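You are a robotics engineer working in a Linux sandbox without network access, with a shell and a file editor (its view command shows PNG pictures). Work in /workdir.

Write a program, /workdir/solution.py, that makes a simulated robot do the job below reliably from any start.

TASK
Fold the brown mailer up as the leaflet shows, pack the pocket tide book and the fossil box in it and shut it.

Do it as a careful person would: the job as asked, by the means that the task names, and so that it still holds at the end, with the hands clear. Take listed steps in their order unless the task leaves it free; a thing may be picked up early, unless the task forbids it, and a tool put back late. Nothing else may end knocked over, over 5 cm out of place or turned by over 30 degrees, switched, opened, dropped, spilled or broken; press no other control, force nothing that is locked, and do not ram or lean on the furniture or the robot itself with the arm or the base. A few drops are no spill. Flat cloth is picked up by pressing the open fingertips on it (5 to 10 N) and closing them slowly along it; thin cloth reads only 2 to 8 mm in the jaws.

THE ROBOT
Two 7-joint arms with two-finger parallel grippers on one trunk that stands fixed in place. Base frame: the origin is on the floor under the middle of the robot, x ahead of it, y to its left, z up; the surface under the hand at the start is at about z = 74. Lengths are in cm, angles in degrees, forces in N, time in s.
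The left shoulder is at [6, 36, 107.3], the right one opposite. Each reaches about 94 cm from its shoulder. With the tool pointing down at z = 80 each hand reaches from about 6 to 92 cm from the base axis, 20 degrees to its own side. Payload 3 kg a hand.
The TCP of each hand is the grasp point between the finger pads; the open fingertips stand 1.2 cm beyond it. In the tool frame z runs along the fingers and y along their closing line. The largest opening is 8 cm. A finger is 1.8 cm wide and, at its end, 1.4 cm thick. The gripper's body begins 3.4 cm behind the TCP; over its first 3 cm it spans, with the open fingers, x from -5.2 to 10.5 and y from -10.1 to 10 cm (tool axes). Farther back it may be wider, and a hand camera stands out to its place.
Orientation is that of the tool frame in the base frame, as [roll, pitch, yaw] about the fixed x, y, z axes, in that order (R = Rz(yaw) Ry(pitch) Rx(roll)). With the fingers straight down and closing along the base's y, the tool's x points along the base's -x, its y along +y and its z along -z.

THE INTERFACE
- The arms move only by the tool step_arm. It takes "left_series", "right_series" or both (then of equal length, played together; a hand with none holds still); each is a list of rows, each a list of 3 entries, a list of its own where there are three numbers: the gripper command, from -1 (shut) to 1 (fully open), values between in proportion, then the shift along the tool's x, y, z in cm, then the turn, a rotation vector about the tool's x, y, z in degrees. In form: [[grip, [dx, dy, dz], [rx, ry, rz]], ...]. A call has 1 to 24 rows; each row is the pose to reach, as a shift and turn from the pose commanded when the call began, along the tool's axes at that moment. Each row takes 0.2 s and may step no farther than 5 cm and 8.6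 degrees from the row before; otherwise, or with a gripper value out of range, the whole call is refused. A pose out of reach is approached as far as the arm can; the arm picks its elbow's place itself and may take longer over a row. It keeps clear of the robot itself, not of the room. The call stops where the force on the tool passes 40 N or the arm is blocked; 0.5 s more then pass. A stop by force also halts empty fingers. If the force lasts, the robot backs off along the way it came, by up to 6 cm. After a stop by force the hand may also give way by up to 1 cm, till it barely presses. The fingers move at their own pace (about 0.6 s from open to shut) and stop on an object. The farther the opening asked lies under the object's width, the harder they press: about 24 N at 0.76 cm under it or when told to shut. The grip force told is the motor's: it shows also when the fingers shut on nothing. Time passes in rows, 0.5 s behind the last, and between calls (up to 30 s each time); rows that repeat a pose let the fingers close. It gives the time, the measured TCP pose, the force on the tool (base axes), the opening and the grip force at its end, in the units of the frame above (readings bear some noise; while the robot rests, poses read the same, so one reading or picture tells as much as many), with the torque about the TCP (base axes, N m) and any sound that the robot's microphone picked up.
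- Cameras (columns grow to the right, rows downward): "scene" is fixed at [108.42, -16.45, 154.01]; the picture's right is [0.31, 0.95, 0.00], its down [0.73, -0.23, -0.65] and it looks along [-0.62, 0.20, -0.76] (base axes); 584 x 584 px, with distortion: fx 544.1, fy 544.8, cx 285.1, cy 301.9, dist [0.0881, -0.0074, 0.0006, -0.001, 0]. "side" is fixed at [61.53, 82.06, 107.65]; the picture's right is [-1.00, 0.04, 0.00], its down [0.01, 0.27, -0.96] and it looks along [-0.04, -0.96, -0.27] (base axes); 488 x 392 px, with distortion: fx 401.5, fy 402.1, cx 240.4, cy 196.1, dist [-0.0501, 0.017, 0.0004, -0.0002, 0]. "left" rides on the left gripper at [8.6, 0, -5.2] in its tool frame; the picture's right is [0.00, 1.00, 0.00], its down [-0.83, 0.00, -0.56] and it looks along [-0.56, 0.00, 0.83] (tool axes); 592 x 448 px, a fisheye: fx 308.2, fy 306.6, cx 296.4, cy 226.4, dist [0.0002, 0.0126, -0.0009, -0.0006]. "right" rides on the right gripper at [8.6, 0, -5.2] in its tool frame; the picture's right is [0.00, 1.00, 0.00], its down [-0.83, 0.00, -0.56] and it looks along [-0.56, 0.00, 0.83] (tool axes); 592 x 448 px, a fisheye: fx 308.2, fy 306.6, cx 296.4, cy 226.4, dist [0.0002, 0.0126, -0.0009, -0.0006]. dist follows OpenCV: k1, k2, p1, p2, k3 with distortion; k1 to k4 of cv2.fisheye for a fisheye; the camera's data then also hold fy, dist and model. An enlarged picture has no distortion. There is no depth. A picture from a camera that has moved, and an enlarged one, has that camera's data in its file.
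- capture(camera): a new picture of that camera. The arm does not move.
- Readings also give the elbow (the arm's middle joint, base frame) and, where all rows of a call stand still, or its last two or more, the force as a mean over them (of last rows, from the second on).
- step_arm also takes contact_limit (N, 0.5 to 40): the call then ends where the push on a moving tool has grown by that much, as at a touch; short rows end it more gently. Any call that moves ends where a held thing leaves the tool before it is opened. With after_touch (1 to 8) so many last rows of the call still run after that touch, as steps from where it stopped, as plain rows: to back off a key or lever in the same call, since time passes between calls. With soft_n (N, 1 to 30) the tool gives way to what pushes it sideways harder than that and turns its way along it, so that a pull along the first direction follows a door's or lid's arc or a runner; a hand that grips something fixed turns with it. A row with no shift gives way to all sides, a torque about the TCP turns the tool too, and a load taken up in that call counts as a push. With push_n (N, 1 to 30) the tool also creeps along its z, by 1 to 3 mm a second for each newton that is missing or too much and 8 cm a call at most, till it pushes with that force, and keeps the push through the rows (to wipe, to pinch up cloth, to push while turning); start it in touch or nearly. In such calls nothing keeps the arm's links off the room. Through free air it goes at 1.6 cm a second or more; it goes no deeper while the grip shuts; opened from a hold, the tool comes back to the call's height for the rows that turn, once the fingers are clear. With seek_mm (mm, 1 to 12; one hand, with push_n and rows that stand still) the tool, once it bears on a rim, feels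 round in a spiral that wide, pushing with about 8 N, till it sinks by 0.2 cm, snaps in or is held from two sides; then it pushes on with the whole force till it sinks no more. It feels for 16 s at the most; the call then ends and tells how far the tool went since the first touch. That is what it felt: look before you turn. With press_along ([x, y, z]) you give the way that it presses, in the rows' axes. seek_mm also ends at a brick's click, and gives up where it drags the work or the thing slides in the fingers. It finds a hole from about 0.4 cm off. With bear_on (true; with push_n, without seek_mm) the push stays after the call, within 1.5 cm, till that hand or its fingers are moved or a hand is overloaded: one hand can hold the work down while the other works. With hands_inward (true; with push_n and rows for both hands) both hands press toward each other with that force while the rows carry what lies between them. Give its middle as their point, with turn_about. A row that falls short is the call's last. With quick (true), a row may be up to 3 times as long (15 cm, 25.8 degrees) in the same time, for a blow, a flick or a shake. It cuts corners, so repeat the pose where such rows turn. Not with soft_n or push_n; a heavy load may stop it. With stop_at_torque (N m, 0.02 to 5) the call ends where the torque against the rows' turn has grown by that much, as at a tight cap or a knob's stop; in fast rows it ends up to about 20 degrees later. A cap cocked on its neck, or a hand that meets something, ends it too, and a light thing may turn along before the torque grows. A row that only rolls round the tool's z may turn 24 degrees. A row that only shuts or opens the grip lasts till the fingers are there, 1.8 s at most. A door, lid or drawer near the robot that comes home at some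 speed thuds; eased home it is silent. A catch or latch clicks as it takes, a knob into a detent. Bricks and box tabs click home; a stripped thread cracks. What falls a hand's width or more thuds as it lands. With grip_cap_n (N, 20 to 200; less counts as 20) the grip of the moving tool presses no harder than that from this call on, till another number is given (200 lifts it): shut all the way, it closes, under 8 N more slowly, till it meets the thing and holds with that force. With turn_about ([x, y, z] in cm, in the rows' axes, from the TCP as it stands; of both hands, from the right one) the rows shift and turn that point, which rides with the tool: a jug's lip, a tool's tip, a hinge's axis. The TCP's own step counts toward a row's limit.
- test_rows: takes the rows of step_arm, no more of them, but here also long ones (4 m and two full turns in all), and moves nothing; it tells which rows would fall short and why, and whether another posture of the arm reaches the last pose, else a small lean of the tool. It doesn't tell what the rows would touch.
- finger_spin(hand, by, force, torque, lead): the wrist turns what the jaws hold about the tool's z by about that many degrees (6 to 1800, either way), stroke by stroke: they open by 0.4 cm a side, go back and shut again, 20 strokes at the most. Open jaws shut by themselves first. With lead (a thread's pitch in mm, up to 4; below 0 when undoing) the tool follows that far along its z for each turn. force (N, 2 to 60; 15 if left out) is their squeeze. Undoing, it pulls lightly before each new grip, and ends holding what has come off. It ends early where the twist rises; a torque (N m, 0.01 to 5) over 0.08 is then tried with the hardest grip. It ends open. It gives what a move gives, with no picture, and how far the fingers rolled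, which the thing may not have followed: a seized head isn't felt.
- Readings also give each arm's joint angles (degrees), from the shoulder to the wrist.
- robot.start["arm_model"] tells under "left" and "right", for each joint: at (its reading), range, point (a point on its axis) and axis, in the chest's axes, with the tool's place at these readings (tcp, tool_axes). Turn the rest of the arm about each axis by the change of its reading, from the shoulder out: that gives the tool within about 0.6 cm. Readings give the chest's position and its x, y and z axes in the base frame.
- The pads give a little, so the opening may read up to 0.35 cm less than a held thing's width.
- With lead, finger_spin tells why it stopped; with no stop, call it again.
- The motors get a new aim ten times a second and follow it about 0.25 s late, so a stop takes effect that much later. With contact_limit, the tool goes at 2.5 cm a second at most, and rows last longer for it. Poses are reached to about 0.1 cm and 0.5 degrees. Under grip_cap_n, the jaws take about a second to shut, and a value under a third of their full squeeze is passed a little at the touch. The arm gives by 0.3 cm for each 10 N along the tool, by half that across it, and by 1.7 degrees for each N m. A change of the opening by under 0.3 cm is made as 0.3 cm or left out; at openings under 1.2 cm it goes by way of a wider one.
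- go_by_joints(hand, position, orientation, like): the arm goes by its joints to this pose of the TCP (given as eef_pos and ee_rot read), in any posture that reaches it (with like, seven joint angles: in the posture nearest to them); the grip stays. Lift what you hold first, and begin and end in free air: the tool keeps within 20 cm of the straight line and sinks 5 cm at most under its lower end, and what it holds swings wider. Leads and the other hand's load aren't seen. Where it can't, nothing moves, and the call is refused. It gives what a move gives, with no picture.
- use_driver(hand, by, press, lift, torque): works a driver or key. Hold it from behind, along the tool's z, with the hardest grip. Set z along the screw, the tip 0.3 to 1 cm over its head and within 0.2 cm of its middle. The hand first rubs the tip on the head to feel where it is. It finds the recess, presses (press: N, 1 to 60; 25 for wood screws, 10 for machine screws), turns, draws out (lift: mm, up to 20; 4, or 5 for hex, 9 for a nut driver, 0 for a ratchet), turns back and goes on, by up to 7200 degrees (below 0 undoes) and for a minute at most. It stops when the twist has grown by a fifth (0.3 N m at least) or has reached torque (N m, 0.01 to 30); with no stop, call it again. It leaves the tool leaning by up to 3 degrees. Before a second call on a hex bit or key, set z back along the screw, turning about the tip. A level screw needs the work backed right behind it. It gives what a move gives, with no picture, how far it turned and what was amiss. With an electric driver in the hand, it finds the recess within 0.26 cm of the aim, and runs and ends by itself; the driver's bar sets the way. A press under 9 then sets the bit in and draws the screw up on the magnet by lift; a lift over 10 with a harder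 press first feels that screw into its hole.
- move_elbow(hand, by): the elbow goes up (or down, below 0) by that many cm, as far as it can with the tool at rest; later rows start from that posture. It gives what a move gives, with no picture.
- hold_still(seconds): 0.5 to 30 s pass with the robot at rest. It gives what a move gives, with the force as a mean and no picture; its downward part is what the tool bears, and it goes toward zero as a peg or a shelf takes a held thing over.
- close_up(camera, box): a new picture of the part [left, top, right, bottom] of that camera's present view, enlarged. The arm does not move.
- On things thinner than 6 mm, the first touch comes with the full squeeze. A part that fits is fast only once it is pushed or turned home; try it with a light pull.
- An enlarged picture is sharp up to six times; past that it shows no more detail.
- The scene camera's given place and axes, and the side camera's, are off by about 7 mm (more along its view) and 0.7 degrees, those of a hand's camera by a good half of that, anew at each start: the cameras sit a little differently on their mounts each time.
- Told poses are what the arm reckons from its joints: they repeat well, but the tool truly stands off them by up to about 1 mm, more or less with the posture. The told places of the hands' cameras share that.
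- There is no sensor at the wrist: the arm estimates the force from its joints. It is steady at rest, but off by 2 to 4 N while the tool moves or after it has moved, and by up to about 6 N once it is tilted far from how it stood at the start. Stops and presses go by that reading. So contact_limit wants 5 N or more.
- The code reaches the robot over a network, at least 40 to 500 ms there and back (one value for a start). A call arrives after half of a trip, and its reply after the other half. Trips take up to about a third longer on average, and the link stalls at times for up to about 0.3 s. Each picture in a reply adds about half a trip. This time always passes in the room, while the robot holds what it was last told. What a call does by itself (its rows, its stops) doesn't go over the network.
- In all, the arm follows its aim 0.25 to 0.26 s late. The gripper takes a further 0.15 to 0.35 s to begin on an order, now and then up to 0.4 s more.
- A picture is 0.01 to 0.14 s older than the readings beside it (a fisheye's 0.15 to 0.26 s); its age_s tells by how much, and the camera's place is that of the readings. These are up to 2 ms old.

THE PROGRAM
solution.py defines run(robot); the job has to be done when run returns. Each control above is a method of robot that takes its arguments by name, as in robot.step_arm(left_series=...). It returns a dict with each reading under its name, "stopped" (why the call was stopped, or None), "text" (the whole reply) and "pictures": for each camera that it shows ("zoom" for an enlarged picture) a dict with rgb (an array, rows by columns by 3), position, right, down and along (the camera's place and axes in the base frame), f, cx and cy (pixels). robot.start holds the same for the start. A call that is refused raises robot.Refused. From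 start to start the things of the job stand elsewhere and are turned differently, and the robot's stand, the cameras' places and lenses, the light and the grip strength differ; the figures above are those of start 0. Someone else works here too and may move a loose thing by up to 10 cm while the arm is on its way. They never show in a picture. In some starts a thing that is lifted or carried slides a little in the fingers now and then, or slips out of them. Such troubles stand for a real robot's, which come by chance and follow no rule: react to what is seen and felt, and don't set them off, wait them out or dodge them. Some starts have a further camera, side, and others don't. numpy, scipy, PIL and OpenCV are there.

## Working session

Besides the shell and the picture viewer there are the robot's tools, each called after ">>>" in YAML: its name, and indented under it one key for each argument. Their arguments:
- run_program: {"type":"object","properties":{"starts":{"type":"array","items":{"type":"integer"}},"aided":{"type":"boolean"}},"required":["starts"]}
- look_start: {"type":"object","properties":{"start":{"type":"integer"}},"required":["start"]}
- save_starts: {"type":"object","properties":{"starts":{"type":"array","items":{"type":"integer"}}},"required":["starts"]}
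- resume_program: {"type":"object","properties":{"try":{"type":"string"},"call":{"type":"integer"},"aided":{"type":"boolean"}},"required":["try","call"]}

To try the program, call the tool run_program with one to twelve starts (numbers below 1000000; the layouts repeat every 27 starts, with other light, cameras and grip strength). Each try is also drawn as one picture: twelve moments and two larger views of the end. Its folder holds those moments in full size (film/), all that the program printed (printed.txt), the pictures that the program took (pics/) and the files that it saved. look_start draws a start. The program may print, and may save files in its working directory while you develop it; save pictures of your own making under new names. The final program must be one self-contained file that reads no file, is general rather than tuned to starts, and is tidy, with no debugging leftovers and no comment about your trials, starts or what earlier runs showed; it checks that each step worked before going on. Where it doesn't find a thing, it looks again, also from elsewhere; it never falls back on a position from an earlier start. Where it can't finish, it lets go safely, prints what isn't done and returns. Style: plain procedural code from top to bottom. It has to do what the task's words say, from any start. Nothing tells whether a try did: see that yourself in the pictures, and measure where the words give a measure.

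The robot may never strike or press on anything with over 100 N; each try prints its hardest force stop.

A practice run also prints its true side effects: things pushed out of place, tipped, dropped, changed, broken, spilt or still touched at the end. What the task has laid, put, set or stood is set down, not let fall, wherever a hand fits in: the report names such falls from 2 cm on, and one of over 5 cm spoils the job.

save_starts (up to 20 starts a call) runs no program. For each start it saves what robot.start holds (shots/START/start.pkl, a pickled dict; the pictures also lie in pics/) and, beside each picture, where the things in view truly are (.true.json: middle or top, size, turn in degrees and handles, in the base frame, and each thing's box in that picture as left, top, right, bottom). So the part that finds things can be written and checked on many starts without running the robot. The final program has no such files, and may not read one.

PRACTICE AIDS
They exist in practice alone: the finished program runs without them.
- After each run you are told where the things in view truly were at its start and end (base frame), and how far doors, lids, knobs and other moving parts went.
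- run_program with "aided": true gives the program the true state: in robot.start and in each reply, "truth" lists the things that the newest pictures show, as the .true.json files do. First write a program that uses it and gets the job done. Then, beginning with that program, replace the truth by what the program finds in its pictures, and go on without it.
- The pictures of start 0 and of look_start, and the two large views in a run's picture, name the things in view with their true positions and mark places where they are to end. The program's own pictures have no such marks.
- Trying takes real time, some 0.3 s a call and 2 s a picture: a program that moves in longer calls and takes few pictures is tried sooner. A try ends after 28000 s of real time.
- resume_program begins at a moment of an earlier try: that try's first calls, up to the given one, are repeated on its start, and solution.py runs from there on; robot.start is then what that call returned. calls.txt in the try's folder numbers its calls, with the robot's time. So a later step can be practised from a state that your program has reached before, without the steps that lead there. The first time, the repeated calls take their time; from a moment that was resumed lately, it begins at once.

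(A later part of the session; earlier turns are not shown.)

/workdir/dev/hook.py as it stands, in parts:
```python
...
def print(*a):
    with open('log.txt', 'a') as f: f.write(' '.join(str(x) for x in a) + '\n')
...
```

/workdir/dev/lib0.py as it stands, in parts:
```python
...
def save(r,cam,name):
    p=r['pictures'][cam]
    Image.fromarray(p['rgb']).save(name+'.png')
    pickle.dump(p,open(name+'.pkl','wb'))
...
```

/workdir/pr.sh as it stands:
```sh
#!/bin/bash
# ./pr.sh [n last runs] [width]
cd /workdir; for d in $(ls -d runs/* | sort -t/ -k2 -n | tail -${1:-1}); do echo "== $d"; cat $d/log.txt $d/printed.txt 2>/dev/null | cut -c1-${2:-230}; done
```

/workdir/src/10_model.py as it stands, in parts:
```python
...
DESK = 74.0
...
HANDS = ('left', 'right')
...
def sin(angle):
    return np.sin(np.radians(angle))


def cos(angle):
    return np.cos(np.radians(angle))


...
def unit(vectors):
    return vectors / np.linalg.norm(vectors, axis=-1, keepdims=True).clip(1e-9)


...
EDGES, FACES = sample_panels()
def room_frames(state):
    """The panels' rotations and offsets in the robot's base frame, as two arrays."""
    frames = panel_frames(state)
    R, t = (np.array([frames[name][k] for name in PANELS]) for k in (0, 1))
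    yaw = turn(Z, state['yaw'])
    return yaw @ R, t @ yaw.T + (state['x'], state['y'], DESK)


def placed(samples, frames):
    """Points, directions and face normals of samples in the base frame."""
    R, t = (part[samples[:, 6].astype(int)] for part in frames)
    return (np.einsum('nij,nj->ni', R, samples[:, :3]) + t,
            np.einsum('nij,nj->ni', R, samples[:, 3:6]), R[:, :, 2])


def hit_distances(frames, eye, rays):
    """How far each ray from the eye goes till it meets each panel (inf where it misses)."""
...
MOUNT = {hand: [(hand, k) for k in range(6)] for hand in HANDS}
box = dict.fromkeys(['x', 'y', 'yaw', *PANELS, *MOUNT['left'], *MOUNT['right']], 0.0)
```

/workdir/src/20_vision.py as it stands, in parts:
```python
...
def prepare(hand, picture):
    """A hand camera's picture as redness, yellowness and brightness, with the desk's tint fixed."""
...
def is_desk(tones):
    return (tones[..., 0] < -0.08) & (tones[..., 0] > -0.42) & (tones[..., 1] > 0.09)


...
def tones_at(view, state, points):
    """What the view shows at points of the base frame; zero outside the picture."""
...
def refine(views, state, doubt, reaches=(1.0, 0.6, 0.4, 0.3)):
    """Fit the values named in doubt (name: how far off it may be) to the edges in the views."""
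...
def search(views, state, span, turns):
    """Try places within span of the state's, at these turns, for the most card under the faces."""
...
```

```bash
cd /workdir; ./pr.sh 1
```

```text
== runs/060_start1
== one flat 6
pressed t=26 c3 | l lag[-0.02 -0.02  0.03] F[-2.  0. -1.] g7.99 | r lag[0.03 0.   0.35] F[ 1. -0.  8.] g7.99
want [ 0. -2.] 0 got [ 0.2 -1.2] -1 t=29 c5 | l lag[-0.02 -0.02  0.03] F[-1.  0. -1.] g7.99 | r lag[0.06 0.07 0.39] F[-1.  3.  8.] g7.99
want [ 0. -2.] -10 got [ 0.1 -1.2] -2 t=32 c7 | l lag[-0.02 -0.02  0.03] F[-2.  0. -1.] g7.99 | r lag[ 0.04 -0.01  0.38] F[-0. -1.  9.] g7.99
== one lean 8
pressed t=42 c12 | l lag[-0.02 -0.02  0.04] F[-1.  1. -1.] g7.99 | r lag[ 0.01 -0.01  0.44] F[-2. -2.  9.] g7.99
want [-3.  0.] 0 got [-2.4  0.3] 0 t=44 c14 | l lag[-0.02 -0.02  0.03] F[-1.  1. -1.] g7.99 | r lag[0.24 0.05 0.42] F[ 6. -1.  9.] g7.99
want [-3.  0.] -10 got [-2.5  0.3] -1 t=48 c16 | l lag[-0.03 -0.02  0.03] F[-1.  1. -1.] g7.99 | r lag[-0.    0.1   0.46] F[-2.  1.  9.] g7.99
== one lean hard 18
pressed t=58 c21 | l lag[-0.02 -0.05  0.05] F[-2.  0.  0.] g7.99 | r lag[ 0.08 -0.04  0.85] F[ 2. -6. 17.] g7.99
  !! c22 stopped in row 5 (right hand): the force on the tool passed its limit at 40 N (the readings are from after the stop); the commanded pose is now the measured one
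setback stopped in row 5 (right hand): the force on the tool passed its limit at 40 N (the readings are from after the stop); the commanded pose is now the measured one
== two shut 8
pressed t=69 c27 | l lag[-0.01  0.    0.41] F[-3. -2.  8.] g0.0 | r lag[ 0.06 -0.05  0.43] F[-1. -3. 12.] g0.0
want [ 0. -3.] 0 got [ 0.1 -2.6] 0 t=72 c29 | l lag[-0.02  0.21  0.41] F[-1.  5.  6.] g0.0 | r lag[0.11 0.18 0.41] F[0. 4. 8.] g0.0
want [ 0. -3.] -15 got [ 0.1 -2.9] -10 t=75 c31 | l lag[-0.02 -0.01  0.41] F[-3. -6.  8.] g0.0 | r lag[0.1  0.22 0.42] F[-0.  5.  7.] g0.0
want [ 0. -3.] -30 got [-0.  -3.1] -20 t=77 c33 | l lag[-0.1  -0.09  0.43] F[-4. -8. 10.] g0.0 | r lag[0.23 0.16 0.42] F[ 2.  7. 10.] g0.0
== two open 8
pressed t=88 c38 | l lag[-0.05 -0.04  0.4 ] F[-2. -2.  7.] g7.99 | r lag[ 0.04 -0.07  0.42] F[-1. -2. 13.] g7.99
want [-2.  0.] 0 got [-1.6  0.1] 0 t=90 c40 | l lag[0.14 0.05 0.42] F[4. 0. 7.] g7.96 | r lag[0.33 0.06 0.43] F[ 4. -1. 14.] g7.99
want [-2.  0.] -15 got [-1.8 -0.1] -5 t=93 c42 | l lag[-0.06  0.01  0.4 ] F[-2. -6.  8.] g7.96 | r lag[0.23 0.24 0.42] F[ 1.  5. 10.] g7.96
```

```bash
cd /workdir; cat >> src/40_survey.py <<'E'


CELL = 0.5
GRID = np.stack(np.meshgrid(np.arange(15, 115, CELL), np.arange(-65, 65, CELL), [DESK],
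                            indexing='ij'), -1)[:, :, 0]
# Maps over GRID: how far a place is from things on the desk, and from the green top's front edge.
desk = {}


def largest(mask):
    labels, count = ndimage.label(mask)
    return labels == 1 + np.argmax(np.bincount(labels.ravel(), minlength=2)[1:]) if count else mask


def map_desk(views):
    """Note where the desk is free, counting the place of the flat mailer as free."""
    green = np.any([is_desk(tones_at(view, box, GRID)) for view in views], axis=0)
    green = ndimage.binary_opening(green, iterations=2)
    eye = np.array([box['x'], box['y'], 300])
    covered = np.isfinite(hit_distances(room_frames(box), eye, unit(GRID.reshape(-1, 3) - eye)))
    covered = ndimage.binary_dilation(covered.any(0).reshape(green.shape), iterations=2)
    free = largest(ndimage.binary_closing(green | covered, iterations=2))
    ys, xs = GRID[0, :, 1], GRID[(green & free).argmax(0), 0, 0]
    use = (green & free).any(0) & (np.abs(ys) < 45)
    for slack in (3, 1.5, 1):
        edge = np.polyval(np.polyfit(ys[use], xs[use], 1), ys)
        use &= xs < edge + slack
    desk['inside'] = GRID[..., 0] - edge
    desk['clear'] = CELL * ndimage.distance_transform_edt(free | (desk['inside'] < 3))


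def read_map(name, places, points):
    """A map's values under points (u, v) of the mailer, for each of the places (x, y, yaw)."""
    x, y, yaw = np.moveaxis(np.asarray(places, float)[..., None], -2, 0)
    u, v = np.transpose(points)
    spots = [x + u * cos(yaw) - v * sin(yaw) - GRID[0, 0, 0],
             y + u * sin(yaw) + v * cos(yaw) - GRID[0, 0, 1]]
    return ndimage.map_coordinates(desk[name], np.array(spots) / CELL, order=1, mode='nearest')


def crowding(places, room=2.5):
    """A cost for the flat mailer's edges coming nearer than room to other things."""
    return (room - read_map('clear', places, EDGES[::3, :2]).min(-1)).clip(0) ** 2


def unfitness(places):
    """A cost for folding the mailer at these places: near things, the desk's edge or far out."""
    x, y, yaw = np.moveaxis(np.asarray(places, float), -1, 0)
    beside = read_map('clear', places, [(-22, -2), (-22, 2), (22, -2), (22, 2)]).min(-1)
    ahead = read_map('inside', places, [(-3, -11.35), (-13, -10), (13, -10)]).min(-1)
    return (crowding(places) + 0.3 * (4 - beside).clip(0) ** 2 + 0.8 * (2.5 - ahead).clip(0) ** 2
            + ((x - 50).clip(0) / 6) ** 2 + (y / 10) ** 2 + ((yaw + 90) / 10) ** 2)
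E
cat > dev/v3.py <<'E'
import pickle,json,glob,sys,time
exec(''.join(open(f).read() for f in sorted(glob.glob('/workdir/src/[1-4]*.py'))))
from PIL import Image,ImageDraw
W=Image.new('RGB',(5*330,3*260))
for n in range(14):
    s=pickle.load(open(f'/workdir/shots/{n}/start.pkl','rb'))
    views=[prepare(h,s['pictures'][h]) for h in HANDS]; box.update(dict.fromkeys(box,0.))
    box.update(search(views,{**box,'x':60,'y':0},24,np.arange(-180,180,8)))
    box.update(refine(views,box,{'x':2,'y':2,'yaw':5,**dict.fromkeys(MOUNT['left']+MOUNT['right'],.4)})); map_desk(views)
    P=np.stack(np.meshgrid(np.arange(42,68,.5),np.arange(-16,17,1.),np.arange(-104,-75,2.),indexing='ij'),-1).reshape(-1,3); c=unfitness(P); g=P[c.argmin()]
    here=[box[k] for k in('x','y','yaw')]; e=GRID[0,0,0]-desk['inside'][0]
    print(n,'at',np.round(here),'cost %.1f'%unfitness(here),'goal',g,'cost %.1f'%c.min(),'clear %.1f'%read_map('clear',g,EDGES[:,:2]).min(),'ahead',read_map('inside',g,[(-3,-11.35)]).round(1),'edge',e[[70,130,190]].round(1))
    im=np.zeros(GRID.shape[:2]+(3,),np.uint8); im[...,1]=(60+desk['clear'].clip(0,8)*15)*(desk['clear']>0); im[desk['inside']<0]=(70,50,40)
    im=Image.fromarray(im[20:190,25:235][::-1,::-1]).resize((315,255),0); d=ImageDraw.Draw(im)
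    for pl,col in((here,(255,200,100)),(g,(255,255,255))):
        for p in placed(EDGES,room_frames({**box,**dict(zip(('x','y','yaw'),pl))}))[0]: d.point(((52.5-p[1])*3,(110-p[0])*3),col)
    d.text((3,3),str(n)); W.paste(im,(n%5*330,n//5*260))
W.save('/workdir/tmp/m.png')
E
python3 dev/v3.py
```

```text
0 at [ 50.   4. -98.] cost 23.2 goal [ 53.5   4.  -88. ] cost 1.1 clear 2.1 ahead [1.8] edge [40.6 40.3 40. ]
1 at [ 63. -13. -26.] cost 52.9 goal [ 54.  -7. -94.] cost 1.6 clear 1.4 ahead [1.9] edge [40.7 41.  41.2]
2 at [  54.    6. -121.] cost 30.5 goal [ 54.5   0.  -94. ] cost 0.9 clear 1.9 ahead [2.4] edge [41. 41. 41.]
3 at [70.  2. 84.] cost 320.7 goal [ 59.5   2.  -92. ] cost 2.7 clear 2.5 ahead [2.2] edge [46. 46. 46.]
4 at [ 48.   1. -86.] cost 25.7 goal [ 52.   4. -94.] cost 2.1 clear 1.4 ahead [1.4] edge [40.  39.6 39.1]
5 at [ 60.  13. -74.] cost 11.1 goal [ 59.5   1.  -92. ] cost 2.7 clear 2.0 ahead [2.] edge [46.4 46.2 46.1]
6 at [ 54.  -7. -73.] cost 10.8 goal [ 54.5  -1.  -90. ] cost 0.6 clear 2.5 ahead [2.5] edge [41.  40.7 40.4]
7 at [ 58.  11. -84.] cost 9.8 goal [ 60.  10. -92.] cost 4.1 clear 1.9 ahead [2.] edge [48.7 47.3 46. ]
8 at [ 49.  19. -94.] cost 8.5 goal [ 50.  14. -88.] cost 2.4 clear 1.9 ahead [2.1] edge [42.3 38.5 34.8]
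9 at [ 55.  12. -63.] cost 20.1 goal [ 55.   3. -88.] cost 0.8 clear 2.1 ahead [2.3] edge [41.9 41.3 40.7]
10 at [ 56.   3. -83.] cost 3.7 goal [ 54.5   0.  -90. ] cost 0.6 clear 2.5 ahead [2.3] edge [41.1 40.9 40.7]
11 at [ 54.  13. -94.] cost 11.6 goal [ 56.5   7.  -92. ] cost 1.7 clear 2.1 ahead [2.3] edge [45.  43.5 42. ]
12 at [ 50.   6. -96.] cost 8.9 goal [ 51.5   5.  -92. ] cost 1.1 clear 1.3 ahead [2.3] edge [40.1 38.4 36.8]
13 at [  51.   10. -117.] cost 15.3 goal [ 50.   2. -90.] cost 0.0 clear 4.5 ahead [2.7] edge [35.3 35.9 36.5]
```

View /workdir/tmp/m.png

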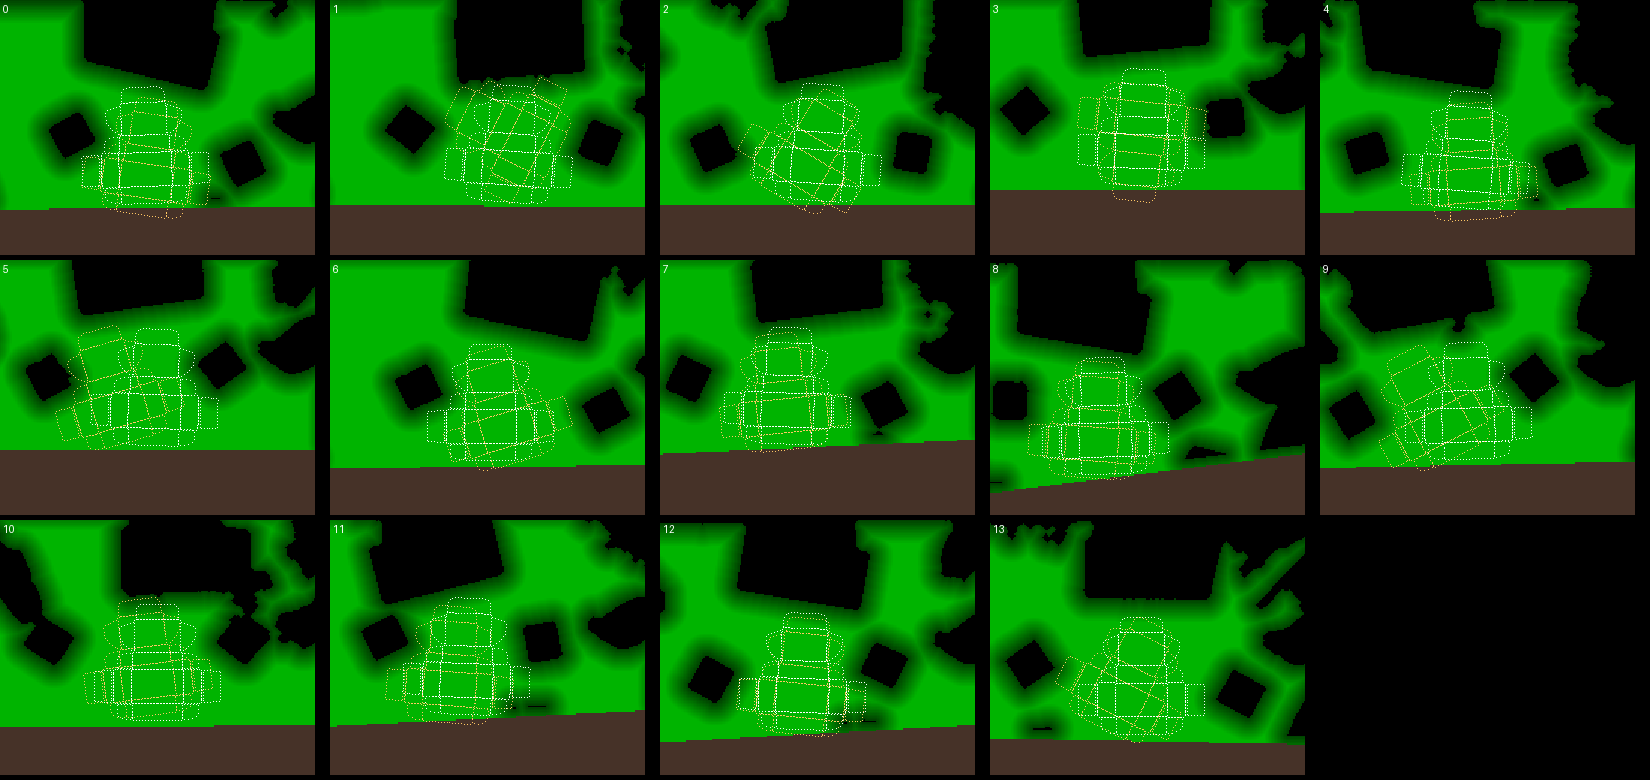

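```bash
cd /workdir; for r in 051 052 053 054; do echo "== $r"; grep -n "def run" -A8 runs/${r}_start0/solution.py | tail -8 | cut -c1-260; done; grep -v "^left_\|^right_\|^chest\|^clock" runs/054_start0/log.txt | cut -c1-190 | grep -v "^(5\.7\|^(6\.\|^(7\.\|over\]" | head -70
```

```text
== 051
302:def run(robot):
303-    resume(robot,'front wall','back wall'); S.ang['back wall']=69; S.ang['front wall']=73
304-    upright('left','back'); upright('left','front'); go('left',park('left',-4)); see('N','front wall','back wall')
305-    hold_wall('right'); see('a'); raise_side('left',21); roll_side('left')
306-    if S.ang['left outer wall']<85: return
307-    let_wall('right'); go('left',park('left',-4)); see('L'); hold_wall('left'); see('a'); raise_side('right',8.9); roll_side('right')
308-    let_wall('left'); go('right',park('right',-4)); look('end','left','right','scene')
== 052
307:def run(robot):
308-    resume(robot)
309-    seat('left'); go('left',park('left',-4)); seat('right'); go('right',park('right',-4)); look('end','left','right','scene')
== 053
322:def run(robot):
323-    resume(robot)
324-    for h in HANDS:
325-        s=SIGN[h]; go(h,at((-s*1,-1,9),tool(h,0,0),8)); 
326-        go(h,at((-s*4,-1,8),tool(h,0,10),8)); look('in',h); zoom('tab',h,(-s*8,2.9,0.4),45); zoom('tab',h,(-s*8,-2.9,0.4),45)
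327-        go(h,park(h,-4))
== 054
330:def run(robot):
331-    resume(robot)
332-    seat('left'); go('left',park('left',-4)); seat('right'); go('right',park('right',-4)); look('end','left','right','scene')
state from /workdir/runs/052_start0/state.pkl 503.3
  [0 r] M[0.  0.  0.1] y-100.0 t0 LbE=90 LfE=90 Li=106 Lo=90 Ltop=70 RbE=90 RfE=90 Ri=108 Ro=90 Rtop=70 ?
pinch t=512 | l lag[ 0.02 -0.   -0.1 ] F[-1. -1.  0.] g0.91
  [1 seat] M[0.1  0.02 0.2 ] y-100.0 t0 b=86 f=90 LbE=90 LfE=90 Li=111 Lo=90 Ltop=69 RfE=90 Ri=108 Rtop=70
seat 2.0 t=514 | l lag[0.04 0.02 0.19] F[-2. -4.  8.] g0.91
  [2 seat] M[0.1  0.02 0.1 ] y-100.0 t0 b=86 f=90 LbE=90 LfE=90 Li=111 Lo=90 Ltop=69 RfE=90 Ri=108 Rtop=70
seat 1.7 t=516 | l lag[0.05 0.03 0.49] F[-3. -6. 14.] g0.91
  [3 seat] M[0.1  0.02 0.1 ] y-100.0 t0 b=86 f=90 LbE=90 LfE=90 Li=111 Lo=90 Ltop=69 RfE=90 Ri=108 Rtop=70
seat 1.4 t=518 | l lag[0.06 0.04 0.78] F[-4. -8. 20.] g0.91
  [4 seat] M[0.1  0.02 0.1 ] y-100.0 t0 b=86 f=90 LbE=90 LfE=90 Li=110 Lo=90 Ltop=70 RfE=90 Ri=108 Rtop=70
  !! heard: click, click
  SOUND ['heard: click, click'] ['stopped', 'text', 'clock', 'chest position', 'chest axes', 'heard', 'truth', 'pictures']
seat 1.1 t=519 | l lag[0.06 0.04 0.94] F[ -4. -10.  24.] g0.94
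  [5 seat] M[0.1  0.02 0.1 ] y-100.0 t0 b=86 f=90 LbE=90 LfE=90 Li=100 Lo=90 Ltop=80 RfE=90 Ri=108 Rtop=70
seat 0.8 t=521 | l lag[0.05 0.09 1.05] F[-4. -9. 26.] g0.94
  [6 seat] M[0.1  0.02 0.1 ] y-100.0 t0 b=87 f=90 LbE=90 LfE=90 Li=100 Lo=90 Ltop=80 RfE=90 Ri=108 Rtop=70
left joints allow a turn about the tool's z of: [270.0, -140.0]
  [7 seated] M[0.2  0.03 0.1 ] y-100.0 t0 b=87 f=90 LbE=90 LfE=90 Li=99 Lo=90 Ltop=80 Ri=108 Rtop=70 ?
pinch t=535 | r lag[-0.08 -0.02 -0.02] F[ 2.  0. -2.] g0.94
  [8 seat] M[-0.2  -0.03  0.2 ] y-100.0 t0 b=87 f=90 LfE=90 Li=99 Ltop=80 RbE=90 RfE=90 Ri=109 Ro=90 Rtop=71
seat 2.0 t=537 | r lag[-0.08 -0.01  0.28] F[ 4. -2.  6.] g0.91
  [9 seat] M[-0.2  -0.03  0.1 ] y-100.0 t0 b=88 f=90 LfE=90 Li=99 Ltop=80 RbE=90 RfE=90 Ri=109 Ro=90 Rtop=71
seat 1.7 t=539 | r lag[-0.09 -0.01  0.58] F[ 5. -3. 13.] g0.91
  [10 seat] M[-0.2  -0.03  0.1 ] y-100.0 t0 b=88 f=90 LfE=90 Li=99 Ltop=80 RbE=90 RfE=90 Ri=109 Ro=90 Rtop=71
seat 1.4 t=541 | r lag[-0.09 -0.    0.83] F[ 6. -5. 20.] g0.94
  [11 seat] M[-0.2  -0.03  0.2 ] y-100.0 t0 b=88 f=90 LfE=90 Li=99 Ltop=80 RbE=90 RfE=90 Ri=105 Ro=90 Rtop=75
  !! heard: click, click
  SOUND ['heard: click, click'] ['stopped', 'text', 'clock', 'chest position', 'chest axes', 'heard', 'truth', 'pictures']
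seat 1.1 t=542 | r lag[-0.14  0.01  0.96] F[ 9. -5. 26.] g0.94
  [12 seat] M[-0.2  -0.03  0.2 ] y-100.0 t0 b=89 f=90 LfE=90 Li=99 Ltop=80 RbE=90 RfE=90 Ri=100 Ro=90 Rtop=80
seat 0.8 t=544 | r lag[-0.14  0.06  1.09] F[ 7. -4. 26.] g0.94
  [13 seat] M[-0.2  -0.03  0.2 ] y-100.0 t0 b=89 f=90 LfE=90 Li=99 Ltop=80 RbE=90 RfE=90 Ri=100 Ro=90 Rtop=81
right joints allow a turn about the tool's z of: [110.0, -300.0]
  [14 seated] M[-0.21  0.06  0.1 ] y-100.0 t0 b=89 f=90 Li=99 Ltop=80 RbE=90 RfE=90 Ri=98 Ro=90 Rtop=81 ?
  [17 end] M[0.  0.  0.1] y-100.0 t0 LbE=90 LfE=90 Li=99 Lo=90 Ltop=80 RbE=90 RfE=90 Ri=98 Ro=90 Rtop=81
```

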